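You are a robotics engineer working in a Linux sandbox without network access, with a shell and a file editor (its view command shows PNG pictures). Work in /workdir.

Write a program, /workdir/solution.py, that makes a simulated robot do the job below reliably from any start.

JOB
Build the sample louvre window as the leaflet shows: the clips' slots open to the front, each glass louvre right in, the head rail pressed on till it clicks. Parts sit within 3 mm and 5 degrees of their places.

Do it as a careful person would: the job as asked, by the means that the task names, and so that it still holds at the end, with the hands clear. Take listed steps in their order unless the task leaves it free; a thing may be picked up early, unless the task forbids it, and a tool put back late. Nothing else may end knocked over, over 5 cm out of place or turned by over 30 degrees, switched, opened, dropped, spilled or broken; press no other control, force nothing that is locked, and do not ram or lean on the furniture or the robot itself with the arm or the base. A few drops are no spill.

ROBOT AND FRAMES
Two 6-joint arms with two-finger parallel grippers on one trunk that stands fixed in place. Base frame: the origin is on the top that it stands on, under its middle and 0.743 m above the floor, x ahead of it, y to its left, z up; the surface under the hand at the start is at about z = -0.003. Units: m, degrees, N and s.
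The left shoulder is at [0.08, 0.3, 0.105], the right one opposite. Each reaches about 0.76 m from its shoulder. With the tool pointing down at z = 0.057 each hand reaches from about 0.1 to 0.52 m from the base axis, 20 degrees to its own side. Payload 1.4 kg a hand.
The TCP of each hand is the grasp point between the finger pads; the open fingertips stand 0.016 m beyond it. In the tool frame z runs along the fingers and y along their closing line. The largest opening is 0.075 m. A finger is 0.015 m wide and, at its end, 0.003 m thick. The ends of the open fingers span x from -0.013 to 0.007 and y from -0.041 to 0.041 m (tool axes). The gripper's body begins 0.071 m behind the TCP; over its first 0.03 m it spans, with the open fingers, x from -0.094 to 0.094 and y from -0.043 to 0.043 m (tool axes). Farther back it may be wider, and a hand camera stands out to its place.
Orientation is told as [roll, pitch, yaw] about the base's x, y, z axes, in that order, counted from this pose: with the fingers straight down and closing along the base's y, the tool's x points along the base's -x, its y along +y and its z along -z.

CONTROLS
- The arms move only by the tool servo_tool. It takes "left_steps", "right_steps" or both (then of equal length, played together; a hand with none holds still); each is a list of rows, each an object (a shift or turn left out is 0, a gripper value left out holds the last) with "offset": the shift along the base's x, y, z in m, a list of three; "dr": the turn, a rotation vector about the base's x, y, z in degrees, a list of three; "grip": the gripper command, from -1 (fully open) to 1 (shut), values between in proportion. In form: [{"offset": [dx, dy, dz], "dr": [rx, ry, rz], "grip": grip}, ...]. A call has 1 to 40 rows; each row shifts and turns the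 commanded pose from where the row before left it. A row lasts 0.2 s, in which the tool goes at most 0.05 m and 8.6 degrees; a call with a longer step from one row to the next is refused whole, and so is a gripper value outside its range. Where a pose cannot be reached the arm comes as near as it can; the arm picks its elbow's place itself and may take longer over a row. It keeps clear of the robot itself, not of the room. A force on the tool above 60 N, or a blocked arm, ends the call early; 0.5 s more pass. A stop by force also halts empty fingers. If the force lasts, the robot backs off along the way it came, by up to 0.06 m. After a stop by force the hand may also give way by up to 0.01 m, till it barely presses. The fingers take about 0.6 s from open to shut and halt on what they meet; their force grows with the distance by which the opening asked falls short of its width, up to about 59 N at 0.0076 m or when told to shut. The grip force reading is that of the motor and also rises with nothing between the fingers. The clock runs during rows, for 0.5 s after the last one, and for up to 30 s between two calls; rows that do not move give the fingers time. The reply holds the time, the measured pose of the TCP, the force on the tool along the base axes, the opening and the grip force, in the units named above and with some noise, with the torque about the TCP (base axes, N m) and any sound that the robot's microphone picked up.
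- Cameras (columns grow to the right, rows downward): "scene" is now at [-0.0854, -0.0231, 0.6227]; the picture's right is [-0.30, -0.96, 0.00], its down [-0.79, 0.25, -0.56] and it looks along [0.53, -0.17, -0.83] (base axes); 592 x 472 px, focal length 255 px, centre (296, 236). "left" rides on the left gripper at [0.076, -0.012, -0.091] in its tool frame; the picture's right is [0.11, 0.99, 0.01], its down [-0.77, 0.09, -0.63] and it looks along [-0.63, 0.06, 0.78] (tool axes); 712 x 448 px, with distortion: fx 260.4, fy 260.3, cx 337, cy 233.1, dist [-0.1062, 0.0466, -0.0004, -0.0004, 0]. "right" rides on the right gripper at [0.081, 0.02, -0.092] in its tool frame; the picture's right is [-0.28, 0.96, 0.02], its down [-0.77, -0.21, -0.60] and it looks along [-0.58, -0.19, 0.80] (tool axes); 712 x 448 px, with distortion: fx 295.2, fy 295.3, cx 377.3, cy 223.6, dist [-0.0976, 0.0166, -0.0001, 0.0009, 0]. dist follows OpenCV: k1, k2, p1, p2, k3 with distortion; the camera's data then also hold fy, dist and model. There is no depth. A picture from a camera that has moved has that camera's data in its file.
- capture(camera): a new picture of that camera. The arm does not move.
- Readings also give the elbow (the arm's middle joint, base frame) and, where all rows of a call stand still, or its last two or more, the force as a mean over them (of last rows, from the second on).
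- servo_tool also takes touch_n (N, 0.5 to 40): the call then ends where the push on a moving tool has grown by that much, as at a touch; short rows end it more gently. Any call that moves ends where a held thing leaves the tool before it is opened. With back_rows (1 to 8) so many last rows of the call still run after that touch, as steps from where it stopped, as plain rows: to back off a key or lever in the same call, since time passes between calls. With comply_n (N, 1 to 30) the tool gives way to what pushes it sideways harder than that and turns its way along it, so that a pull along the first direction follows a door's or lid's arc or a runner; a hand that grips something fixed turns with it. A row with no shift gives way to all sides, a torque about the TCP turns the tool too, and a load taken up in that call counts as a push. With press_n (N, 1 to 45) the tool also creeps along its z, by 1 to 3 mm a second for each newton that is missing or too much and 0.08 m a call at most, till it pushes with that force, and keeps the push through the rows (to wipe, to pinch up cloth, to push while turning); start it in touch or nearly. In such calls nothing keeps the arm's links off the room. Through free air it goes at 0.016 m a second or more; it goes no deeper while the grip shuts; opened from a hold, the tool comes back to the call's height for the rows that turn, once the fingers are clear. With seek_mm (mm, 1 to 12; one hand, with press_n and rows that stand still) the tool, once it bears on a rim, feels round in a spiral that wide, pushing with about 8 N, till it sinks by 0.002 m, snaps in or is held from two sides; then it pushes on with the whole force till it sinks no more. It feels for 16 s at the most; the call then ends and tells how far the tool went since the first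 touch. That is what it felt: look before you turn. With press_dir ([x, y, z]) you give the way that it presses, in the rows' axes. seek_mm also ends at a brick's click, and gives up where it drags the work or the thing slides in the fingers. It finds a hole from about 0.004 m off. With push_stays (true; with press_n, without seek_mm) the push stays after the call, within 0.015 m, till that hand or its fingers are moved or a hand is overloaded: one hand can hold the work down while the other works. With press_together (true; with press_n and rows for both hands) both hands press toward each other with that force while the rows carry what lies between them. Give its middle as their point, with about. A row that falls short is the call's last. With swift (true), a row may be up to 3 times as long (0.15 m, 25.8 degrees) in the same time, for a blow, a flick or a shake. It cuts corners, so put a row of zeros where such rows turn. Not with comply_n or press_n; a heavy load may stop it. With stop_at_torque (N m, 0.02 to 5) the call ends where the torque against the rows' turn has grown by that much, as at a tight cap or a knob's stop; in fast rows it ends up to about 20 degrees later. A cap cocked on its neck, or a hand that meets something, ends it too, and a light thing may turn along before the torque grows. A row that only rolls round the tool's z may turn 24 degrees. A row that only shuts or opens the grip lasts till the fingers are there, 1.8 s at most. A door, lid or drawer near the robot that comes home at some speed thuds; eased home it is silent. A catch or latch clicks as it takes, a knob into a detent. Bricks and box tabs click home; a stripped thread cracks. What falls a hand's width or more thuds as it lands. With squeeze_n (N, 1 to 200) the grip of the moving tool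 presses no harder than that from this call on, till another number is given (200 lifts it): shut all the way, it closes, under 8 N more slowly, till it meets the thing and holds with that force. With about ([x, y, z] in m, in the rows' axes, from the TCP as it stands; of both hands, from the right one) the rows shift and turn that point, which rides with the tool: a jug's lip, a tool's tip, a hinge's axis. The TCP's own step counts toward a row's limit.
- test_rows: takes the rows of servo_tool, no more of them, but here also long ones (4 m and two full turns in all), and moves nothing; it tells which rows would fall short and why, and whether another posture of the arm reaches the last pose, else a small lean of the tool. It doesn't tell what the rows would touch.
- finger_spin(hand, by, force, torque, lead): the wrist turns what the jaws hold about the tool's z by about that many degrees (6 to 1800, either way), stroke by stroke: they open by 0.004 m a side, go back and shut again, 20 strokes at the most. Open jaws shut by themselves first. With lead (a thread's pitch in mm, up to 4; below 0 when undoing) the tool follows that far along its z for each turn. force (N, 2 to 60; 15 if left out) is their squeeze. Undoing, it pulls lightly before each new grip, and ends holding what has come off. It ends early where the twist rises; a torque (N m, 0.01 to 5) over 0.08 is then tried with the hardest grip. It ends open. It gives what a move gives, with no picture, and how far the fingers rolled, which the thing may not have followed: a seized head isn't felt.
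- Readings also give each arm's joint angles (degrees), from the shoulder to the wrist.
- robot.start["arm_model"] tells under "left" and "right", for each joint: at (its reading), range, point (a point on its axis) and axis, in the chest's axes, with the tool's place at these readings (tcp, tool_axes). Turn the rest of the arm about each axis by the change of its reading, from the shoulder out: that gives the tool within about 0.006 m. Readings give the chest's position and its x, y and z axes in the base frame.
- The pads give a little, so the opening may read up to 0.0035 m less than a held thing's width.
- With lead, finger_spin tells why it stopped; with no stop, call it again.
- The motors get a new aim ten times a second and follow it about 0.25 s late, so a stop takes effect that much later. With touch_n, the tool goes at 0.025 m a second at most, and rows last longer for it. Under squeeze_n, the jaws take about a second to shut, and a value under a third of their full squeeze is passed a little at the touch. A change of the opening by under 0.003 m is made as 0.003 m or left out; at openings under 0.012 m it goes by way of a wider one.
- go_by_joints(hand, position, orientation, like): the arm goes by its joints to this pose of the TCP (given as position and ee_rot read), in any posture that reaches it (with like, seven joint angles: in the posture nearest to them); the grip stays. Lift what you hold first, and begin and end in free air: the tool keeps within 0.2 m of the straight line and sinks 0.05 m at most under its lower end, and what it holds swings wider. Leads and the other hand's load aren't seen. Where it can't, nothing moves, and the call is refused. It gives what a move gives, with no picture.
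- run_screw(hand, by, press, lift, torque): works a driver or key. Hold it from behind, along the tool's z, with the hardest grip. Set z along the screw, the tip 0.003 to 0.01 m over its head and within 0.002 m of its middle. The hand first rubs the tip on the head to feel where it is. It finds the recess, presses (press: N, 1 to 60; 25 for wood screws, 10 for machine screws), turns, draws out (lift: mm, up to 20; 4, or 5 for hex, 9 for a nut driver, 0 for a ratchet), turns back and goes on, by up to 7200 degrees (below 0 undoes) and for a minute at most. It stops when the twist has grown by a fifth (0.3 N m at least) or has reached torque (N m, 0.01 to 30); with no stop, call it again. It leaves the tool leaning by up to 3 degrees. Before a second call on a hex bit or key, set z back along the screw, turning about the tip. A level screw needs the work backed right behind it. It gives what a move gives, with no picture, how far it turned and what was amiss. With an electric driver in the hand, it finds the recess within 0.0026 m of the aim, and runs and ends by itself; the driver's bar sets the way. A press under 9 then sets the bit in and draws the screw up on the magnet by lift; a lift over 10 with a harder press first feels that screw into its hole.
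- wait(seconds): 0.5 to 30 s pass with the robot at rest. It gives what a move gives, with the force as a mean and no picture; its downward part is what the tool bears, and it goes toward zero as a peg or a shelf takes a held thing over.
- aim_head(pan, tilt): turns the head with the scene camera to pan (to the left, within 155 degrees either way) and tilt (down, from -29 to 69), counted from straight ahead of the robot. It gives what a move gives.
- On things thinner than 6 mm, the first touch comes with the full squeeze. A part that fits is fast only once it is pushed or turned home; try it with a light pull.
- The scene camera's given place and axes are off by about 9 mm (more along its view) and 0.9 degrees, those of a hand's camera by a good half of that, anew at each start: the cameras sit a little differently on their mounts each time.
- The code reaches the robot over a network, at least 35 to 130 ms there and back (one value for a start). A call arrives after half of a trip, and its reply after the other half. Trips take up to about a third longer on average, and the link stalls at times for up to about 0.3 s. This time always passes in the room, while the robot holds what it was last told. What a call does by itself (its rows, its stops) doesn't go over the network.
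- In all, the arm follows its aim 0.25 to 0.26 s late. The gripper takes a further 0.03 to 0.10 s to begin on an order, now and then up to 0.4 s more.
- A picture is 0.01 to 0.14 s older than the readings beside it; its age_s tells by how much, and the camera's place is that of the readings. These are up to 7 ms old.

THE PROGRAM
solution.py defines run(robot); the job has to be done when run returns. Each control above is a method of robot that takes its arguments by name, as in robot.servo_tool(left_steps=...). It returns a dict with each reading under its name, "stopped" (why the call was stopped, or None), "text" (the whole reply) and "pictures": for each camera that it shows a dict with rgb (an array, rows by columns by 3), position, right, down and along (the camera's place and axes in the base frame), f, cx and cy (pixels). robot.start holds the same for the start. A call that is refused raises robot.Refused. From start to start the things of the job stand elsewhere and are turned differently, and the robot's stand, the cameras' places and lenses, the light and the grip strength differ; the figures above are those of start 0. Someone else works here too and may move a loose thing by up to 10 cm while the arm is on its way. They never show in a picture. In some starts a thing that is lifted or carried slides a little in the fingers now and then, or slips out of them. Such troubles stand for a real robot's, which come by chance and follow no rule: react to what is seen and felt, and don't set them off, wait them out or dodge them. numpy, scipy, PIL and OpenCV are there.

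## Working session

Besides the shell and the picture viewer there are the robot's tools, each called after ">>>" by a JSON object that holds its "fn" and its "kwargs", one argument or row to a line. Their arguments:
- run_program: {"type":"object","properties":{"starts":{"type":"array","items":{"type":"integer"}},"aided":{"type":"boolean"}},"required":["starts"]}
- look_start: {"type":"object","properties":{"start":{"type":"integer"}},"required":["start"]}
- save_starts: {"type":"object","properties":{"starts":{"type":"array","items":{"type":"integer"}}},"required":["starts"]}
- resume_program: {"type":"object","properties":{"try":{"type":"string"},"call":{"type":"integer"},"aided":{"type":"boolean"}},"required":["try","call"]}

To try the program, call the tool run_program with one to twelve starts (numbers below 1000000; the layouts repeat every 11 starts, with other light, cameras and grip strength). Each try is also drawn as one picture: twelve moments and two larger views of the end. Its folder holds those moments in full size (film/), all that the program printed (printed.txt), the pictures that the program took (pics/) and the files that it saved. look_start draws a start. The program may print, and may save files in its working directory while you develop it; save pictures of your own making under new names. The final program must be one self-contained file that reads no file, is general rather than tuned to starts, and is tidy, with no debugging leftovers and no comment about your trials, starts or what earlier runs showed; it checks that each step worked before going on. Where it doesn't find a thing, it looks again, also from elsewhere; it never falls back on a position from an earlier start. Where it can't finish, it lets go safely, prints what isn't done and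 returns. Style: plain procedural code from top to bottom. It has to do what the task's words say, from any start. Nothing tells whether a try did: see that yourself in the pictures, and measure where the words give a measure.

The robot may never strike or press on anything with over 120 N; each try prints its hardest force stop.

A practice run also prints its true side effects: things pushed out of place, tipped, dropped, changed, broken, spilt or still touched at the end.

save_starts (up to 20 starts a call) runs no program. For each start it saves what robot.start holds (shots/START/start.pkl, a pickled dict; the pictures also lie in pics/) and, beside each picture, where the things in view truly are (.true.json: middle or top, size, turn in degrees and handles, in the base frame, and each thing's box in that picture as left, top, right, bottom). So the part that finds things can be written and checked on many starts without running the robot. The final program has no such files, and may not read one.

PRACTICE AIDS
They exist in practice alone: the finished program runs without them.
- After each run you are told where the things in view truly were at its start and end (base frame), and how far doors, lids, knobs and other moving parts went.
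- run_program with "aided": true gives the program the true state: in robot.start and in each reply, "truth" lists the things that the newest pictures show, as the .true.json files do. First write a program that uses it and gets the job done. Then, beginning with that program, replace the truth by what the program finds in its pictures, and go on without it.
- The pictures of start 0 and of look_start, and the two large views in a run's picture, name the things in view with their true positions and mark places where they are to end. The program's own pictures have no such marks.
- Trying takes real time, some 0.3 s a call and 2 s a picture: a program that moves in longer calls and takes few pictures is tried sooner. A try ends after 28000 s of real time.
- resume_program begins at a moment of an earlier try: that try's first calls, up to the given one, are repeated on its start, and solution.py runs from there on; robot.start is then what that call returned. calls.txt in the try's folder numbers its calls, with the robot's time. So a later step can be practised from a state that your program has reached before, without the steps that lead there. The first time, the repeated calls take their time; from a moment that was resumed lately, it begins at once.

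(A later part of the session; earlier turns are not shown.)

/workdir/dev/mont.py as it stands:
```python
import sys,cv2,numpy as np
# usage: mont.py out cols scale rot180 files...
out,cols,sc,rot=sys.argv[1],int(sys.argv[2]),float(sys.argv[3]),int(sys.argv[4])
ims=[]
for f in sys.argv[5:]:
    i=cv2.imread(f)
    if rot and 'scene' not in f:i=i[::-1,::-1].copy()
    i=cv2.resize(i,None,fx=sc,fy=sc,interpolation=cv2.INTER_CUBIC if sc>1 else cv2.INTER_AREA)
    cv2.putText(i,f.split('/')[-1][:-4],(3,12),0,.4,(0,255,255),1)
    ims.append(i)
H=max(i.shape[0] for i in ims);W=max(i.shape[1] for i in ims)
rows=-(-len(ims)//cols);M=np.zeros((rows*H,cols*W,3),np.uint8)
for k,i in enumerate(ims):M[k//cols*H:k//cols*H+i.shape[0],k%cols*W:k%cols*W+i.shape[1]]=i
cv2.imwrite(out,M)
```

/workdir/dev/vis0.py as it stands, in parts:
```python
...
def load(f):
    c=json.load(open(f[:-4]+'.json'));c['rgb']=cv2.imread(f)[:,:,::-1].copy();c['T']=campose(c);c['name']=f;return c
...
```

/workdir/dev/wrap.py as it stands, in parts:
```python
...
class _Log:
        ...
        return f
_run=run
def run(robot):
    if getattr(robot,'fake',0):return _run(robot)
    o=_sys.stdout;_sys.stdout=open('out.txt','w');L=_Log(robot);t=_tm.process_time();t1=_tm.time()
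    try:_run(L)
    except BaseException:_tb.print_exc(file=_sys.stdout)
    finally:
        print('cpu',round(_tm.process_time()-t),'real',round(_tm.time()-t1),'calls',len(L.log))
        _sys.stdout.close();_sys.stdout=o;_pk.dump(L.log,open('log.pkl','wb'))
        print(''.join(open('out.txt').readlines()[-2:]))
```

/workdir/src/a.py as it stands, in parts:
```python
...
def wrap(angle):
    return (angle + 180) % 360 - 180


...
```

>>> {"fn": "run_program", "kwargs": {
  "starts": [22,23,24,25,26,27,28,29,30,31,32],
  "aided": true
}}

```text
start 22: the program ran to its end; ended at 52 s after 30 calls; force stops 0; side effects: none; picture: runs/009_start22/film.png
truly, at the start (base frame, m): louvre frame middle [0.321, -0.163, 0.094], turned -155.0 degrees; left blade clip middle [0.518, -0.406, 0.016], turned -76.0 degrees; right blade clip middle [0.069, -0.081, 0.016], turned 124.0 degrees; glass louvre middle [0.33, 0.125, 0.038], turned 129.0 degrees; left blade clip middle [0.12, -0.133, 0.016], turned 130.0 degrees; right blade clip middle [0.395, -0.431, 0.016], turned -87.0 degrees; glass louvre middle [0.301, 0.102, 0.038], turned 129.0 degrees; left blade clip middle [0.107, 0.095, 0.016], turned -42.0 degrees; right blade clip middle [0.165, -0.047, 0.016], turned -6.0 degrees; glass louvre middle [0.273, 0.079, 0.038], turned 129.0 degrees; left blade clip middle [0.415, -0.51, 0.016], turned 135.0 degrees; right blade clip middle [0.367, -0.327, 0.016], turned 93.0 degrees; glass louvre middle [0.245, 0.056, 0.038], turned 129.0 degrees; head rail middle [0.605, -0.337, 0.009], turned 111.0 degrees; blade stand middle [0.287, 0.09, 0.009], turned 129.0 degrees; leaflet middle [0.264, -0.601, 0.129], turned 128.0 degrees
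truly, at the end (base frame, m): louvre frame middle [0.321, -0.163, 0.094], turned -155.0 degrees; left blade clip middle [0.518, -0.406, 0.016], turned -76.0 degrees; right blade clip middle [0.069, -0.081, 0.016], turned 124.0 degrees; glass louvre middle [0.33, 0.125, 0.038], turned 129.0 degrees; left blade clip middle [0.12, -0.133, 0.016], turned 130.0 degrees; right blade clip middle [0.395, -0.431, 0.016], turned -87.0 degrees; glass louvre middle [0.301, 0.102, 0.038], turned 129.0 degrees; left blade clip middle [0.107, 0.095, 0.016], turned -42.0 degrees; right blade clip middle [0.165, -0.047, 0.016], turned -6.0 degrees; glass louvre middle [0.273, 0.079, 0.038], turned 129.0 degrees; left blade clip middle [0.415, -0.51, 0.016], turned 135.0 degrees; right blade clip middle [0.367, -0.327, 0.016], turned 93.0 degrees; glass louvre middle [0.245, 0.056, 0.038], turned 129.0 degrees; head rail middle [0.605, -0.337, 0.009], turned 111.0 degrees; leaflet middle [0.264, -0.601, 0.129], turned 128.0 degrees; blade stand middle [0.287, 0.09, 0.009], turned 129.0 degrees
(5, 300, 340, 48, 0, 0) 17.0 [60.]
True
(-10, 280, 350, 55, -35, -30) 11.0 [60.]
True
(0, 450, 300, 48, 0, 0) 28.0 [60.]
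True
(15, 520, 260, 50, 0, -40) 40.0 [60.]
True
(30, 400, 330, 50, 0, 50) 29.0 [60.]
True
(50, 280, 320, 42, 0, 0) 13.0 [60.]
True
(70, 350, 300, 38, 0, -60) 17.0 [51.]
True
(30, 250, 300, 60, 15, 10) 35.0 [60.]
True
(-20, 300, 330, 46, 0, 0) 17.0 [60.]
True
(-50, 300, 300, 40, 0, 40) 17.0 [60.]
True
(-45, 330, 280, 70, -10, 0) 56.0 [60.]
True
(-35, 420, 280, 50, -30, -50) 37.0 [60.]
True

start 23: the program ran to its end; ended at 52 s after 30 calls; force stops 0; side effects: none; picture: runs/009_start23/film.png
truly, at the start (base frame, m): louvre frame middle [0.349, -0.213, 0.093], turned 141.0 degrees; left blade clip middle [0.62, -0.27, 0.017], turned 45.0 degrees; right blade clip middle [0.699, -0.33, 0.017], turned -64.0 degrees; glass louvre middle [0.239, 0.205, 0.039], turned 141.0 degrees; left blade clip middle [0.352, 0.044, 0.017], turned -70.0 degrees; right blade clip middle [0.211, 0.011, 0.017], turned 125.0 degrees; glass louvre middle [0.217, 0.177, 0.039], turned 141.0 degrees; left blade clip middle [0.541, -0.288, 0.017], turned -176.0 degrees; right blade clip middle [0.205, -0.112, 0.017], turned 156.0 degrees; glass louvre middle [0.195, 0.15, 0.039], turned 141.0 degrees; left blade clip middle [0.105, -0.019, 0.017], turned 157.0 degrees; right blade clip middle [0.627, -0.396, 0.017], turned 139.0 degrees; glass louvre middle [0.173, 0.122, 0.039], turned 141.0 degrees; head rail middle [0.737, -0.149, 0.01], turned -73.0 degrees; blade stand middle [0.206, 0.163, 0.011], turned 141.0 degrees; leaflet middle [0.493, -0.552, 0.142], turned 141.0 degrees
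truly, at the end (base frame, m): louvre frame middle [0.349, -0.213, 0.093], turned 141.0 degrees; left blade clip middle [0.62, -0.27, 0.017], turned 45.0 degrees; right blade clip middle [0.699, -0.33, 0.017], turned -64.0 degrees; glass louvre middle [0.239, 0.205, 0.039], turned 141.0 degrees; left blade clip middle [0.352, 0.044, 0.017], turned -70.0 degrees; right blade clip middle [0.211, 0.011, 0.017], turned 125.0 degrees; glass louvre middle [0.217, 0.177, 0.039], turned 141.0 degrees; left blade clip middle [0.541, -0.288, 0.017], turned -176.0 degrees; right blade clip middle [0.205, -0.112, 0.017], turned 156.0 degrees; glass louvre middle [0.195, 0.15, 0.039], turned 141.0 degrees; left blade clip middle [0.105, -0.019, 0.017], turned 157.0 degrees; right blade clip middle [0.627, -0.396, 0.017], turned 139.0 degrees; glass louvre middle [0.173, 0.122, 0.039], turned 141.0 degrees; head rail middle [0.737, -0.149, 0.01], turned -73.0 degrees; blade stand middle [0.206, 0.163, 0.011], turned 141.0 degrees; leaflet middle [0.493, -0.552, 0.142], turned 141.0 degrees
(5, 300, 340, 48, 0, 0) 17.0 [60.]
True
(-10, 280, 350, 55, -35, -30) 11.0 [60.]
True
(0, 450, 300, 48, 0, 0) 28.0 [60.]
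True
(15, 520, 260, 50, 0, -40) 40.0 [60.]
True
(30, 400, 330, 50, 0, 50) 29.0 [60.]
True
(50, 280, 320, 42, 0, 0) 13.0 [60.]
True
(70, 350, 300, 38, 0, -60) 17.0 [51.]
True
(30, 250, 300, 60, 15, 10) 35.0 [60.]
True
(-20, 300, 330, 46, 0, 0) 17.0 [60.]
True
(-50, 300, 300, 40, 0, 40) 17.0 [60.]
True
(-45, 330, 280, 70, -10, 0) 56.0 [60.]
True
(-35, 420, 280, 50, -30, -50) 37.0 [60.]
True

start 24: the program ran to its end; ended at 51 s after 30 calls; force stops 0; side effects: none; picture: runs/009_start24/film.png
truly, at the start (base frame, m): louvre frame middle [0.31, -0.101, 0.092], turned -129.0 degrees; left blade clip middle [0.571, -0.282, 0.017], turned 13.0 degrees; right blade clip middle [0.197, 0.025, 0.017], turned -53.0 degrees; glass louvre middle [0.305, 0.206, 0.038], turned 124.0 degrees; left blade clip middle [0.63, -0.231, 0.017], turned 149.0 degrees; right blade clip middle [0.568, -0.392, 0.017], turned 120.0 degrees; glass louvre middle [0.276, 0.186, 0.038], turned 124.0 degrees; left blade clip middle [0.073, 0.11, 0.017], turned 137.0 degrees; right blade clip middle [0.452, -0.237, 0.017], turned -34.0 degrees; glass louvre middle [0.247, 0.167, 0.038], turned 124.0 degrees; left blade clip middle [0.094, -0.119, 0.017], turned -121.0 degrees; right blade clip middle [0.128, 0.022, 0.017], turned 159.0 degrees; glass louvre middle [0.218, 0.147, 0.038], turned 124.0 degrees; head rail middle [0.647, -0.128, 0.01], turned 154.0 degrees; blade stand middle [0.262, 0.177, 0.01], turned 124.0 degrees; leaflet middle [0.524, -0.554, 0.121], turned 150.0 degrees
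truly, at the end (base frame, m): louvre frame middle [0.31, -0.101, 0.092], turned -129.0 degrees; left blade clip middle [0.571, -0.282, 0.017], turned 13.0 degrees; right blade clip middle [0.197, 0.025, 0.017], turned -53.0 degrees; glass louvre middle [0.305, 0.206, 0.038], turned 124.0 degrees; left blade clip middle [0.63, -0.231, 0.017], turned 149.0 degrees; right blade clip middle [0.568, -0.392, 0.017], turned 120.0 degrees; glass louvre middle [0.276, 0.186, 0.038], turned 124.0 degrees; left blade clip middle [0.073, 0.11, 0.017], turned 137.0 degrees; right blade clip middle [0.452, -0.237, 0.017], turned -34.0 degrees; glass louvre middle [0.247, 0.167, 0.038], turned 124.0 degrees; left blade clip middle [0.094, -0.119, 0.017], turned -121.0 degrees; right blade clip middle [0.128, 0.022, 0.017], turned 159.0 degrees; glass louvre middle [0.218, 0.147, 0.038], turned 124.0 degrees; head rail middle [0.647, -0.128, 0.01], turned 154.0 degrees; blade stand middle [0.262, 0.177, 0.01], turned 124.0 degrees
(5, 300, 340, 48, 0, 0) 17.0 [60.]
True
(-10, 280, 350, 55, -35, -30) 11.0 [60.]
True
(0, 450, 300, 48, 0, 0) 28.0 [60.]
True
(15, 520, 260, 50, 0, -40) 40.0 [60.]
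True
(30, 400, 330, 50, 0, 50) 29.0 [60.]
True
(50, 280, 320, 42, 0, 0) 13.0 [60.]
True
(70, 350, 300, 38, 0, -60) 17.0 [48.]
True
(30, 250, 300, 60, 15, 10) 35.0 [60.]
True
(-20, 300, 330, 46, 0, 0) 17.0 [60.]
True
(-50, 300, 300, 40, 0, 40) 17.0 [60.]
True
(-45, 330, 280, 70, -10, 0) 56.0 [60.]
True
(-35, 420, 280, 50, -30, -50) 37.0 [60.]
True

start 25: the program ran to its end; ended at 54 s after 30 calls; force stops 0; side effects: none; picture: runs/009_start25/film.png
truly, at the start (base frame, m): louvre frame middle [0.484, -0.154, 0.101], turned 48.0 degrees; left blade clip middle [0.679, -0.245, 0.013], turned 29.0 degrees; right blade clip middle [0.696, -0.39, 0.013], turned 84.0 degrees; glass louvre middle [0.367, 0.176, 0.038], turned 149.0 degrees; left blade clip middle [0.363, -0.044, 0.013], turned -173.0 degrees; right blade clip middle [0.603, -0.192, 0.013], turned -36.0 degrees; glass louvre middle [0.346, 0.141, 0.038], turned 149.0 degrees; left blade clip middle [0.115, -0.09, 0.013], turned 148.0 degrees; right blade clip middle [0.225, -0.051, 0.013], turned 123.0 degrees; glass louvre middle [0.324, 0.106, 0.038], turned 149.0 degrees; left blade clip middle [0.166, 0.038, 0.013], turned 21.0 degrees; right blade clip middle [0.567, -0.297, 0.013], turned 10.0 degrees; glass louvre middle [0.303, 0.071, 0.038], turned 149.0 degrees; head rail middle [0.743, -0.197, 0.006], turned 145.0 degrees; blade stand middle [0.335, 0.123, 0.006], turned 149.0 degrees; leaflet middle [0.531, -0.508, 0.116], turned 156.0 degrees
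truly, at the end (base frame, m): louvre frame middle [0.484, -0.154, 0.101], turned 48.0 degrees; left blade clip middle [0.679, -0.245, 0.013], turned 29.0 degrees; right blade clip middle [0.696, -0.39, 0.013], turned 84.0 degrees; glass louvre middle [0.367, 0.176, 0.038], turned 149.0 degrees; left blade clip middle [0.363, -0.044, 0.013], turned -173.0 degrees; right blade clip middle [0.603, -0.192, 0.013], turned -36.0 degrees; glass louvre middle [0.346, 0.141, 0.038], turned 149.0 degrees; left blade clip middle [0.115, -0.09, 0.013], turned 148.0 degrees; right blade clip middle [0.225, -0.051, 0.013], turned 123.0 degrees; glass louvre middle [0.324, 0.106, 0.038], turned 149.0 degrees; left blade clip middle [0.166, 0.038, 0.013], turned 21.0 degrees; right blade clip middle [0.567, -0.297, 0.013], turned 10.0 degrees; glass louvre middle [0.303, 0.071, 0.038], turned 149.0 degrees; head rail middle [0.743, -0.197, 0.006], turned 145.0 degrees; blade stand middle [0.335, 0.123, 0.006], turned 149.0 degrees; leaflet middle [0.531, -0.508, 0.116], turned 156.0 degrees
(5, 300, 340, 48, 0, 0) 17.0 [60.]
True
(-10, 280, 350, 55, -35, -30) 11.0 [60.]
True
(0, 450, 300, 48, 0, 0) 28.0 [60.]
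True
(15, 520, 260, 50, 0, -40) 40.0 [60.]
True
(30, 400, 330, 50, 0, 50) 29.0 [60.]
True
(50, 280, 320, 42, 0, 0) 13.0 [60.]
True
(70, 350, 300, 38, 0, -60) 17.0 [56.]
True
(30, 250, 300, 60, 15, 10) 35.0 [60.]
True
(-20, 300, 330, 46, 0, 0) 17.0 [60.]
True
(-50, 300, 300, 40, 0, 40) 17.0 [60.]
True
(-45, 330, 280, 70, -10, 0) 56.0 [60.]
True
(-35, 420, 280, 50, -30, -50) 37.0 [60.]
True

start 26: the program ran to its end; ended at 51 s after 30 calls; force stops 0; side effects: none; picture: runs/009_start26/film.png
truly, at the start (base frame, m): louvre frame middle [0.426, -0.136, 0.106], turned -148.0 degrees; left blade clip middle [0.116, -0.092, 0.02], turned -83.0 degrees; right blade clip middle [0.424, -0.289, 0.02], turned 97.0 degrees; glass louvre middle [0.33, 0.216, 0.045], turned 124.0 degrees; left blade clip middle [0.198, 0.036, 0.02], turned -73.0 degrees; right blade clip middle [0.489, -0.412, 0.02], turned -38.0 degrees; glass louvre middle [0.297, 0.193, 0.045], turned 124.0 degrees; left blade clip middle [0.238, -0.051, 0.02], turned -46.0 degrees; right blade clip middle [0.584, -0.377, 0.02], turned -58.0 degrees; glass louvre middle [0.264, 0.17, 0.045], turned 124.0 degrees; left blade clip middle [0.366, -0.002, 0.02], turned 127.0 degrees; right blade clip middle [0.544, -0.475, 0.02], turned -73.0 degrees; glass louvre middle [0.23, 0.147, 0.045], turned 124.0 degrees; head rail middle [0.661, -0.315, 0.012], turned 97.0 degrees; blade stand middle [0.28, 0.181, 0.013], turned 124.0 degrees; leaflet middle [0.378, -0.553, 0.131], turned 125.0 degrees
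truly, at the end (base frame, m): louvre frame middle [0.426, -0.136, 0.106], turned -148.0 degrees; left blade clip middle [0.116, -0.092, 0.02], turned -83.0 degrees; right blade clip middle [0.424, -0.289, 0.02], turned 97.0 degrees; glass louvre middle [0.33, 0.216, 0.045], turned 124.0 degrees; left blade clip middle [0.198, 0.036, 0.02], turned -73.0 degrees; right blade clip middle [0.489, -0.412, 0.02], turned -38.0 degrees; glass louvre middle [0.297, 0.193, 0.045], turned 124.0 degrees; left blade clip middle [0.238, -0.051, 0.02], turned -46.0 degrees; right blade clip middle [0.584, -0.377, 0.02], turned -58.0 degrees; glass louvre middle [0.264, 0.17, 0.045], turned 124.0 degrees; left blade clip middle [0.366, -0.002, 0.02], turned 127.0 degrees; right blade clip middle [0.544, -0.475, 0.02], turned -73.0 degrees; glass louvre middle [0.23, 0.147, 0.045], turned 124.0 degrees; head rail middle [0.661, -0.315, 0.012], turned 97.0 degrees; blade stand middle [0.28, 0.181, 0.013], turned 124.0 degrees; leaflet middle [0.378, -0.553, 0.131], turned 125.0 degrees
(5, 300, 340, 48, 0, 0) 17.0 [60.]
True
(-10, 280, 350, 55, -35, -30) 11.0 [60.]
True
(0, 450, 300, 48, 0, 0) 28.0 [60.]
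True
(15, 520, 260, 50, 0, -40) 40.0 [60.]
True
(30, 400, 330, 50, 0, 50) 29.0 [60.]
True
(50, 280, 320, 42, 0, 0) 13.0 [60.]
True
(70, 350, 300, 38, 0, -60) 17.0 [51.]
True
(30, 250, 300, 60, 15, 10) 35.0 [60.]
True
(-20, 300, 330, 46, 0, 0) 17.0 [60.]
True
(-50, 300, 300, 40, 0, 40) 17.0 [60.]
True
(-45, 330, 280, 70, -10, 0) 56.0 [60.]
True
(-35, 420, 280, 50, -30, -50) 37.0 [60.]
True

start 27: the program ran to its end; ended at 51 s after 30 calls; force stops 0; side effects: none; picture: runs/009_start27/film.png
truly, at the start (base frame, m): louvre frame middle [0.34, -0.15, 0.085], turned 165.0 degrees; left blade clip middle [0.572, -0.242, 0.009], turned 176.0 degrees; right blade clip middle [0.659, -0.22, 0.009], turned -13.0 degrees; glass louvre middle [0.339, 0.203, 0.031], turned 130.0 degrees; left blade clip middle [0.189, 0.036, 0.009], turned 6.0 degrees; right blade clip middle [0.145, 0.106, 0.009], turned 147.0 degrees; glass louvre middle [0.312, 0.18, 0.031], turned 130.0 degrees; left blade clip middle [0.677, -0.297, 0.009], turned -71.0 degrees; right blade clip middle [0.514, -0.371, 0.009], turned -67.0 degrees; glass louvre middle [0.285, 0.157, 0.031], turned 130.0 degrees; left blade clip middle [0.122, -0.087, 0.009], turned -59.0 degrees; right blade clip middle [0.133, -0.028, 0.009], turned 90.0 degrees; glass louvre middle [0.258, 0.135, 0.031], turned 130.0 degrees; head rail middle [0.682, -0.065, 0.003], turned 153.0 degrees; blade stand middle [0.298, 0.169, 0.003], turned 130.0 degrees; leaflet middle [0.446, -0.549, 0.118], turned 143.0 degrees
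truly, at the end (base frame, m): louvre frame middle [0.34, -0.15, 0.085], turned 165.0 degrees; left blade clip middle [0.572, -0.242, 0.009], turned 176.0 degrees; right blade clip middle [0.659, -0.22, 0.009], turned -13.0 degrees; glass louvre middle [0.339, 0.203, 0.031], turned 130.0 degrees; left blade clip middle [0.189, 0.036, 0.009], turned 6.0 degrees; right blade clip middle [0.145, 0.106, 0.009], turned 147.0 degrees; glass louvre middle [0.312, 0.18, 0.031], turned 130.0 degrees; left blade clip middle [0.677, -0.297, 0.009], turned -71.0 degrees; right blade clip middle [0.514, -0.371, 0.009], turned -67.0 degrees; glass louvre middle [0.285, 0.157, 0.031], turned 130.0 degrees; left blade clip middle [0.122, -0.087, 0.009], turned -59.0 degrees; right blade clip middle [0.133, -0.028, 0.009], turned 90.0 degrees; glass louvre middle [0.258, 0.135, 0.031], turned 130.0 degrees; head rail middle [0.682, -0.065, 0.003], turned 153.0 degrees; blade stand middle [0.298, 0.169, 0.003], turned 130.0 degrees; leaflet middle [0.446, -0.549, 0.118], turned 143.0 degrees
(5, 300, 340, 48, 0, 0) 17.0 [60.]
True
(-10, 280, 350, 55, -35, -30) 11.0 [60.]
True
(0, 450, 300, 48, 0, 0) 28.0 [60.]
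True
(15, 520, 260, 50, 0, -40) 40.0 [60.]
True
(30, 400, 330, 50, 0, 50) 29.0 [60.]
True
(50, 280, 320, 42, 0, 0) 13.0 [60.]
True
(70, 350, 300, 38, 0, -60) 17.0 [51.]
True
(30, 250, 300, 60, 15, 10) 35.0 [60.]
True
(-20, 300, 330, 46, 0, 0) 17.0 [60.]
True
(-50, 300, 300, 40, 0, 40) 17.0 [60.]
True
(-45, 330, 280, 70, -10, 0) 56.0 [60.]
True
(-35, 420, 280, 50, -30, -50) 37.0 [60.]
True

start 28: the program ran to its end; ended at 54 s after 30 calls; force stops 0; side effects: none; picture: runs/009_start28/film.png
truly, at the start (base frame, m): louvre frame middle [0.376, -0.174, 0.092], turned -161.0 degrees; left blade clip middle [0.561, -0.319, 0.013], turned 125.0 degrees; right blade clip middle [0.23, -0.11, 0.013], turned 132.0 degrees; glass louvre middle [0.323, 0.215, 0.036], turned 136.0 degrees; left blade clip middle [0.145, -0.129, 0.013], turned -83.0 degrees; right blade clip middle [0.488, -0.472, 0.013], turned 99.0 degrees; glass louvre middle [0.297, 0.188, 0.036], turned 136.0 degrees; left blade clip middle [0.127, -0.046, 0.013], turned -104.0 degrees; right blade clip middle [0.623, -0.405, 0.013], turned -46.0 degrees; glass louvre middle [0.271, 0.161, 0.036], turned 136.0 degrees; left blade clip middle [0.223, 0.024, 0.013], turned 152.0 degrees; right blade clip middle [0.479, -0.405, 0.013], turned -46.0 degrees; glass louvre middle [0.245, 0.135, 0.036], turned 136.0 degrees; head rail middle [0.663, -0.294, 0.006], turned 120.0 degrees; leaflet middle [0.378, -0.605, 0.124], turned 135.0 degrees; blade stand middle [0.284, 0.175, 0.006], turned 136.0 degrees
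truly, at the end (base frame, m): louvre frame middle [0.376, -0.174, 0.092], turned -161.0 degrees; left blade clip middle [0.561, -0.319, 0.013], turned 125.0 degrees; right blade clip middle [0.23, -0.11, 0.013], turned 132.0 degrees; glass louvre middle [0.323, 0.215, 0.036], turned 136.0 degrees; left blade clip middle [0.145, -0.129, 0.013], turned -83.0 degrees; right blade clip middle [0.488, -0.472, 0.013], turned 99.0 degrees; glass louvre middle [0.297, 0.188, 0.036], turned 136.0 degrees; left blade clip middle [0.127, -0.046, 0.013], turned -104.0 degrees; right blade clip middle [0.623, -0.405, 0.013], turned -46.0 degrees; glass louvre middle [0.271, 0.161, 0.036], turned 136.0 degrees; left blade clip middle [0.223, 0.024, 0.013], turned 152.0 degrees; right blade clip middle [0.479, -0.405, 0.013], turned -46.0 degrees; glass louvre middle [0.245, 0.135, 0.036], turned 136.0 degrees; head rail middle [0.663, -0.294, 0.006], turned 120.0 degrees; blade stand middle [0.284, 0.175, 0.006], turned 136.0 degrees; leaflet middle [0.378, -0.605, 0.124], turned 135.0 degrees
(5, 300, 340, 48, 0, 0) 17.0 [60.]
True
(-10, 280, 350, 55, -35, -30) 11.0 [60.]
True
(0, 450, 300, 48, 0, 0) 28.0 [60.]
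True
(15, 520, 260, 50, 0, -40) 40.0 [60.]
True
(30, 400, 330, 50, 0, 50) 29.0 [60.]
True
(50, 280, 320, 42, 0, 0) 13.0 [60.]
True
(70, 350, 300, 38, 0, -60) 17.0 [52.]
True
(30, 250, 300, 60, 15, 10) 35.0 [60.]
True
(-20, 300, 330, 46, 0, 0) 17.0 [60.]
True
(-50, 300, 300, 40, 0, 40) 17.0 [60.]
True
(-45, 330, 280, 70, -10, 0) 56.0 [60.]
True
(-35, 420, 280, 50, -30, -50) 37.0 [60.]
True

start 29: the program ran to its end; ended at 51 s after 30 calls; force stops 0; side effects: none; picture: runs/009_start29/film.png
truly, at the start (base frame, m): louvre frame middle [0.442, -0.13, 0.108], turned -134.0 degrees; left blade clip middle [0.526, -0.267, 0.021], turned 68.0 degrees; right blade clip middle [0.267, -0.16, 0.021], turned 174.0 degrees; glass louvre middle [0.308, 0.221, 0.046], turned 141.0 degrees; left blade clip middle [0.657, -0.392, 0.021], turned 129.0 degrees; right blade clip middle [0.548, -0.378, 0.021], turned -124.0 degrees; glass louvre middle [0.282, 0.189, 0.046], turned 141.0 degrees; left blade clip middle [0.348, -0.082, 0.021], turned -56.0 degrees; right blade clip middle [0.598, -0.311, 0.021], turned -42.0 degrees; glass louvre middle [0.256, 0.158, 0.046], turned 141.0 degrees; left blade clip middle [0.265, 0.017, 0.021], turned -48.0 degrees; right blade clip middle [0.174, -0.023, 0.021], turned 135.0 degrees; glass louvre middle [0.231, 0.126, 0.046], turned 141.0 degrees; head rail middle [0.71, -0.16, 0.013], turned 177.0 degrees; blade stand middle [0.269, 0.174, 0.014], turned 141.0 degrees; leaflet middle [0.415, -0.509, 0.128], turned 133.0 degrees
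truly, at the end (base frame, m): louvre frame middle [0.442, -0.13, 0.108], turned -134.0 degrees; left blade clip middle [0.526, -0.267, 0.021], turned 68.0 degrees; right blade clip middle [0.267, -0.16, 0.021], turned 174.0 degrees; glass louvre middle [0.308, 0.221, 0.046], turned 141.0 degrees; left blade clip middle [0.657, -0.392, 0.021], turned 129.0 degrees; right blade clip middle [0.548, -0.378, 0.021], turned -124.0 degrees; glass louvre middle [0.282, 0.189, 0.046], turned 141.0 degrees; left blade clip middle [0.348, -0.082, 0.021], turned -56.0 degrees; right blade clip middle [0.598, -0.311, 0.021], turned -42.0 degrees; glass louvre middle [0.256, 0.158, 0.046], turned 141.0 degrees; left blade clip middle [0.265, 0.017, 0.021], turned -48.0 degrees; right blade clip middle [0.174, -0.023, 0.021], turned 135.0 degrees; glass louvre middle [0.231, 0.126, 0.046], turned 141.0 degrees; head rail middle [0.71, -0.16, 0.013], turned 177.0 degrees; blade stand middle [0.269, 0.174, 0.014], turned 141.0 degrees; leaflet middle [0.415, -0.509, 0.128], turned 133.0 degrees
(5, 300, 340, 48, 0, 0) 17.0 [60.]
True
(-10, 280, 350, 55, -35, -30) 11.0 [60.]
True
(0, 450, 300, 48, 0, 0) 28.0 [60.]
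True
(15, 520, 260, 50, 0, -40) 40.0 [60.]
True
(30, 400, 330, 50, 0, 50) 29.0 [60.]
True
(50, 280, 320, 42, 0, 0) 13.0 [60.]
True
(70, 350, 300, 38, 0, -60) 17.0 [46.]
True
(30, 250, 300, 60, 15, 10) 35.0 [60.]
True
(-20, 300, 330, 46, 0, 0) 17.0 [60.]
True
(-50, 300, 300, 40, 0, 40) 17.0 [60.]
True
(-45, 330, 280, 70, -10, 0) 56.0 [60.]
True
(-35, 420, 280, 50, -30, -50) 37.0 [60.]
True

start 30: the program ran to its end; ended at 52 s after 30 calls; force stops 0; side effects: none; picture: runs/009_start30/film.png
truly, at the start (base frame, m): louvre frame middle [0.423, -0.032, 0.093], turned -107.0 degrees; left blade clip middle [0.493, -0.299, 0.016], turned 116.0 degrees; right blade clip middle [0.112, -0.078, 0.016], turned 112.0 degrees; glass louvre middle [0.257, 0.225, 0.038], turned 126.0 degrees; left blade clip middle [0.336, 0.094, 0.016], turned -19.0 degrees; right blade clip middle [0.575, -0.398, 0.016], turned -39.0 degrees; glass louvre middle [0.228, 0.204, 0.038], turned 126.0 degrees; left blade clip middle [0.129, 0.109, 0.016], turned -28.0 degrees; right blade clip middle [0.176, -0.123, 0.016], turned -159.0 degrees; glass louvre middle [0.198, 0.183, 0.038], turned 126.0 degrees; left blade clip middle [0.612, -0.275, 0.016], turned 152.0 degrees; right blade clip middle [0.523, -0.243, 0.016], turned -29.0 degrees; glass louvre middle [0.169, 0.162, 0.038], turned 126.0 degrees; head rail middle [0.712, -0.199, 0.009], turned 121.0 degrees; blade stand middle [0.213, 0.194, 0.009], turned 126.0 degrees; leaflet middle [0.449, -0.53, 0.122], turned 142.0 degrees
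truly, at the end (base frame, m): louvre frame middle [0.423, -0.032, 0.093], turned -107.0 degrees; left blade clip middle [0.493, -0.299, 0.016], turned 116.0 degrees; right blade clip middle [0.112, -0.078, 0.016], turned 112.0 degrees; glass louvre middle [0.257, 0.225, 0.038], turned 126.0 degrees; left blade clip middle [0.336, 0.094, 0.016], turned -19.0 degrees; right blade clip middle [0.575, -0.398, 0.016], turned -39.0 degrees; glass louvre middle [0.228, 0.204, 0.038], turned 126.0 degrees; left blade clip middle [0.129, 0.109, 0.016], turned -28.0 degrees; right blade clip middle [0.176, -0.123, 0.016], turned -159.0 degrees; glass louvre middle [0.198, 0.183, 0.038], turned 126.0 degrees; left blade clip middle [0.612, -0.275, 0.016], turned 152.0 degrees; right blade clip middle [0.523, -0.243, 0.016], turned -29.0 degrees; glass louvre middle [0.169, 0.162, 0.038], turned 126.0 degrees; head rail middle [0.712, -0.199, 0.009], turned 121.0 degrees; blade stand middle [0.213, 0.194, 0.009], turned 126.0 degrees; leaflet middle [0.449, -0.53, 0.122], turned 142.0 degrees
(5, 300, 340, 48, 0, 0) 17.0 [60.]
True
(-10, 280, 350, 55, -35, -30) 11.0 [60.]
True
(0, 450, 300, 48, 0, 0) 28.0 [60.]
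True
(15, 520, 260, 50, 0, -40) 40.0 [60.]
True
(30, 400, 330, 50, 0, 50) 29.0 [60.]
True
(50, 280, 320, 42, 0, 0) 13.0 [60.]
True
(70, 350, 300, 38, 0, -60) 17.0 [49.]
True
(30, 250, 300, 60, 15, 10) 35.0 [60.]
True
(-20, 300, 330, 46, 0, 0) 17.0 [60.]
True
(-50, 300, 300, 40, 0, 40) 17.0 [60.]
True
(-45, 330, 280, 70, -10, 0) 56.0 [60.]
True
(-35, 420, 280, 50, -30, -50) 37.0 [60.]
True

start 31: the program ran to its end; ended at 50 s after 30 calls; force stops 0; side effects: none; picture: runs/009_start31/film.png
truly, at the start (base frame, m): louvre frame middle [0.399, -0.141, 0.087], turned 71.0 degrees; left blade clip middle [0.586, -0.157, 0.012], turned 168.0 degrees; right blade clip middle [0.209, -0.006, 0.012], turned 146.0 degrees; glass louvre middle [0.274, 0.23, 0.034], turned 144.0 degrees; left blade clip middle [0.149, 0.048, 0.012], turned 148.0 degrees; right blade clip middle [0.772, -0.285, 0.012], turned 159.0 degrees; glass louvre middle [0.253, 0.201, 0.034], turned 144.0 degrees; left blade clip middle [0.224, -0.122, 0.012], turned 132.0 degrees; right blade clip middle [0.672, -0.31, 0.012], turned 130.0 degrees; glass louvre middle [0.232, 0.173, 0.034], turned 144.0 degrees; left blade clip middle [0.325, -0.032, 0.012], turned 135.0 degrees; right blade clip middle [0.556, -0.361, 0.012], turned 145.0 degrees; glass louvre middle [0.212, 0.144, 0.034], turned 144.0 degrees; head rail middle [0.711, -0.089, 0.006], turned 158.0 degrees; leaflet middle [0.453, -0.487, 0.123], turned 143.0 degrees; blade stand middle [0.243, 0.187, 0.006], turned 144.0 degrees
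truly, at the end (base frame, m): louvre frame middle [0.399, -0.141, 0.087], turned 71.0 degrees; left blade clip middle [0.586, -0.157, 0.012], turned 168.0 degrees; right blade clip middle [0.209, -0.006, 0.012], turned 146.0 degrees; glass louvre middle [0.274, 0.23, 0.034], turned 144.0 degrees; left blade clip middle [0.149, 0.048, 0.012], turned 148.0 degrees; right blade clip middle [0.772, -0.285, 0.012], turned 159.0 degrees; glass louvre middle [0.253, 0.201, 0.034], turned 144.0 degrees; left blade clip middle [0.224, -0.122, 0.012], turned 132.0 degrees; right blade clip middle [0.672, -0.31, 0.012], turned 130.0 degrees; glass louvre middle [0.232, 0.173, 0.034], turned 144.0 degrees; left blade clip middle [0.325, -0.032, 0.012], turned 135.0 degrees; right blade clip middle [0.556, -0.361, 0.012], turned 145.0 degrees; glass louvre middle [0.212, 0.144, 0.034], turned 144.0 degrees; head rail middle [0.711, -0.089, 0.006], turned 158.0 degrees; blade stand middle [0.243, 0.187, 0.006], turned 144.0 degrees; leaflet middle [0.453, -0.487, 0.123], turned 143.0 degrees
(5, 300, 340, 48, 0, 0) 17.0 [60.]
True
(-10, 280, 350, 55, -35, -30) 11.0 [60.]
True
(0, 450, 300, 48, 0, 0) 28.0 [60.]
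True
(15, 520, 260, 50, 0, -40) 40.0 [60.]
True
(30, 400, 330, 50, 0, 50) 29.0 [60.]
True
(50, 280, 320, 42, 0, 0) 13.0 [60.]
True
(70, 350, 300, 38, 0, -60) 17.0 [56.]
True
(30, 250, 300, 60, 15, 10) 35.0 [60.]
True
(-20, 300, 330, 46, 0, 0) 17.0 [60.]
True
(-50, 300, 300, 40, 0, 40) 17.0 [60.]
True
(-45, 330, 280, 70, -10, 0) 56.0 [60.]
True
(-35, 420, 280, 50, -30, -50) 37.0 [60.]
True

start 32: the program ran to its end; ended at 52 s after 30 calls; force stops 0; side effects: none; picture: runs/009_start32/film.png
truly, at the start (base frame, m): louvre frame middle [0.426, -0.134, 0.099], turned 63.0 degrees; left blade clip middle [0.666, -0.35, 0.016], turned -27.0 degrees; right blade clip middle [0.703, -0.272, 0.016], turned -43.0 degrees; glass louvre middle [0.374, 0.205, 0.039], turned 157.0 degrees; left blade clip middle [0.243, 0.011, 0.016], turned -24.0 degrees; right blade clip middle [0.178, 0.122, 0.016], turned 0.0 degrees; glass louvre middle [0.359, 0.169, 0.039], turned 157.0 degrees; left blade clip middle [0.064, -0.09, 0.016], turned 166.0 degrees; right blade clip middle [0.626, -0.221, 0.016], turned 28.0 degrees; glass louvre middle [0.343, 0.133, 0.039], turned 157.0 degrees; left blade clip middle [0.249, -0.111, 0.016], turned -171.0 degrees; right blade clip middle [0.565, -0.303, 0.016], turned 152.0 degrees; glass louvre middle [0.328, 0.097, 0.039], turned 157.0 degrees; head rail middle [0.751, -0.153, 0.008], turned 112.0 degrees; blade stand middle [0.351, 0.151, 0.009], turned 157.0 degrees; leaflet middle [0.568, -0.527, 0.127], turned 134.0 degrees
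truly, at the end (base frame, m): louvre frame middle [0.426, -0.134, 0.099], turned 63.0 degrees; left blade clip middle [0.666, -0.35, 0.016], turned -27.0 degrees; right blade clip middle [0.703, -0.272, 0.016], turned -43.0 degrees; glass louvre middle [0.374, 0.205, 0.039], turned 157.0 degrees; left blade clip middle [0.243, 0.011, 0.016], turned -24.0 degrees; right blade clip middle [0.178, 0.122, 0.016], turned 0.0 degrees; glass louvre middle [0.359, 0.169, 0.039], turned 157.0 degrees; left blade clip middle [0.064, -0.09, 0.016], turned 166.0 degrees; right blade clip middle [0.626, -0.221, 0.016], turned 28.0 degrees; glass louvre middle [0.343, 0.133, 0.039], turned 157.0 degrees; left blade clip middle [0.249, -0.111, 0.016], turned -171.0 degrees; right blade clip middle [0.565, -0.303, 0.016], turned 152.0 degrees; glass louvre middle [0.328, 0.097, 0.039], turned 157.0 degrees; head rail middle [0.751, -0.153, 0.008], turned 112.0 degrees; blade stand middle [0.351, 0.151, 0.009], turned 157.0 degrees
(5, 300, 340, 48, 0, 0) 17.0 [60.]
True
(-10, 280, 350, 55, -35, -30) 11.0 [60.]
True
(0, 450, 300, 48, 0, 0) 28.0 [60.]
True
(15, 520, 260, 50, 0, -40) 40.0 [60.]
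True
(30, 400, 330, 50, 0, 50) 29.0 [60.]
True
(50, 280, 320, 42, 0, 0) 13.0 [60.]
True
(70, 350, 300, 38, 0, -60) 17.0 [52.]
True
(30, 250, 300, 60, 15, 10) 35.0 [60.]
True
(-20, 300, 330, 46, 0, 0) 17.0 [60.]
True
(-50, 300, 300, 40, 0, 40) 17.0 [60.]
True
(-45, 330, 280, 70, -10, 0) 56.0 [60.]
True
(-35, 420, 280, 50, -30, -50) 37.0 [60.]
True
```

```bash
cd /workdir; python - <<'E'
s=open('dev/wrap.py').read()
s=s[:s.index('_run=run')]+'''_run=run
_out=[]
def print(*a):
    _out.append(' '.join(str(x) for x in a))
def run(robot):
    if 'fake' in type(robot).__dict__:return _run(robot)
    L=_Log(robot);t=_tm.process_time();t1=_tm.time()
    try:_run(L)
    except Exception:print(_tb.format_exc())
    finally:
        print('cpu',round(_tm.process_time()-t),'real',round(_tm.time()-t1),'calls',len(L.log))
        open('out.txt','w').write('\\n'.join(_out)+'\\n');_pk.dump(L.log,open('log.pkl','wb'))
'''
open('dev/wrap.py','w').write(s)
E
ls runs/009_start22 runs/009_start22/pics | tr '\n' ' '; python dev/mont.py dev/a.png 3 0.62 0 $(ls runs/009_start23/pics/*.png | tail -n +4 | head -12)
```

```text
runs/009_start22: calls.txt film film.png pics printed.txt solution.py  runs/009_start22/pics: 000_left.json 000_left.png 000_right.json 000_right.png 000_scene.json 000_scene.png 005_scene.json 005_scene.png 007_right.json 007_right.png 009_right.json 009_right.png 012_right.json 012_right.png 014_right.json 014_right.png 017_right.json 017_right.png 019_right.json 019_right.png 021_right.json 021_right.png 024_right.json 024_right.png 028_left.json 028_left.png 030_left.json 030_left.png 033_left.json 033_left.png 035_left.json 035_left.png 
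```

View /workdir/dev/a.png

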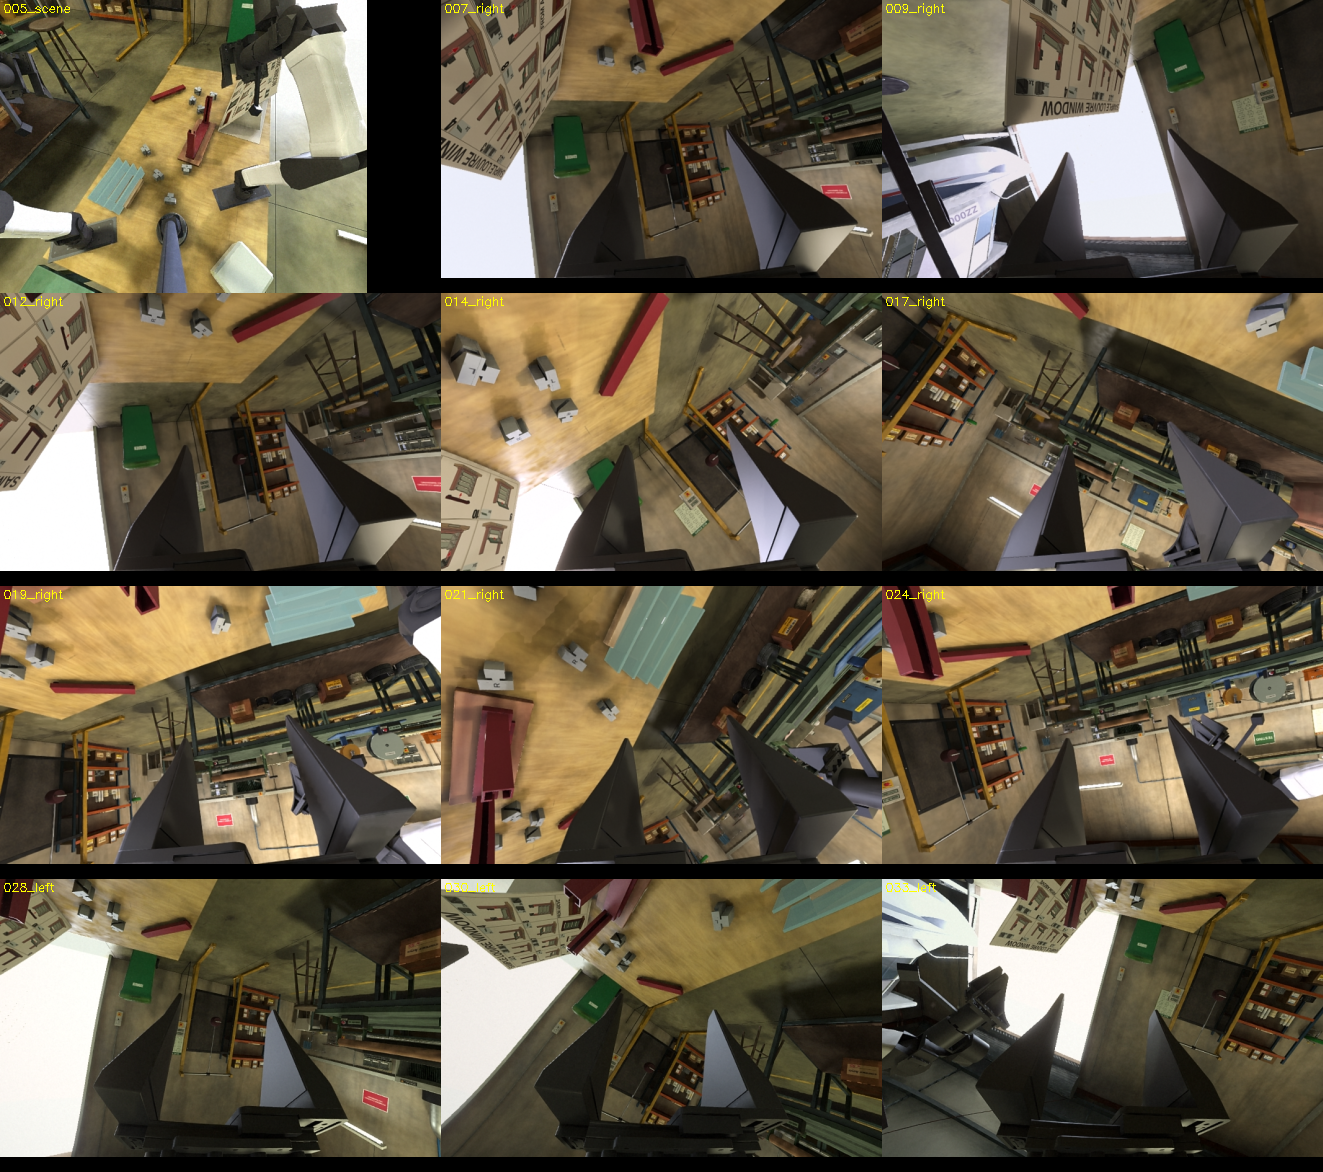

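>>> {"fn": "save_starts", "kwargs": {
  "starts": [22,23,24,25,26,27,28,29,30,31,32]
}}

```text
shots/22: start.pkl, pics/000_scene.true.json, pics/000_right.true.json, pics/000_left.true.json
shots/23: start.pkl, pics/000_scene.true.json, pics/000_right.true.json, pics/000_left.true.json
shots/24: start.pkl, pics/000_scene.true.json, pics/000_right.true.json, pics/000_left.true.json
shots/25: start.pkl, pics/000_scene.true.json, pics/000_right.true.json, pics/000_left.true.json
shots/26: start.pkl, pics/000_scene.true.json, pics/000_right.true.json, pics/000_left.true.json
shots/27: start.pkl, pics/000_scene.true.json, pics/000_right.true.json, pics/000_left.true.json
shots/28: start.pkl, pics/000_scene.true.json, pics/000_right.true.json, pics/000_left.true.json
shots/29: start.pkl, pics/000_scene.true.json, pics/000_right.true.json, pics/000_left.true.json
shots/30: start.pkl, pics/000_scene.true.json, pics/000_right.true.json, pics/000_left.true.json
shots/31: start.pkl, pics/000_scene.true.json, pics/000_right.true.json, pics/000_left.true.json
shots/32: start.pkl, pics/000_scene.true.json, pics/000_right.true.json, pics/000_left.true.json
```

```bash
cd /workdir; python - <<'E'
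import cv2,glob,numpy as np,json
ims=[]
for s in range(22,33):
    f=sorted(glob.glob(f'runs/009_start{s}/pics/*scene.png'))[-1];c=json.load(open(f[:-4]+'.json'));k=300/c['f']
    ims.append(cv2.warpAffine(cv2.imread(f),np.array([[k,0,190-k*c['cx']],[0,k,150-k*c['cy']]]),(390,290),flags=cv2.INTER_CUBIC))
ims.append(ims[0]*0)
cv2.imwrite('dev/a.png',np.vstack([np.hstack(ims[i*4:i*4+4]) for i in range(3)]))
E
```

```text
(no output)
```

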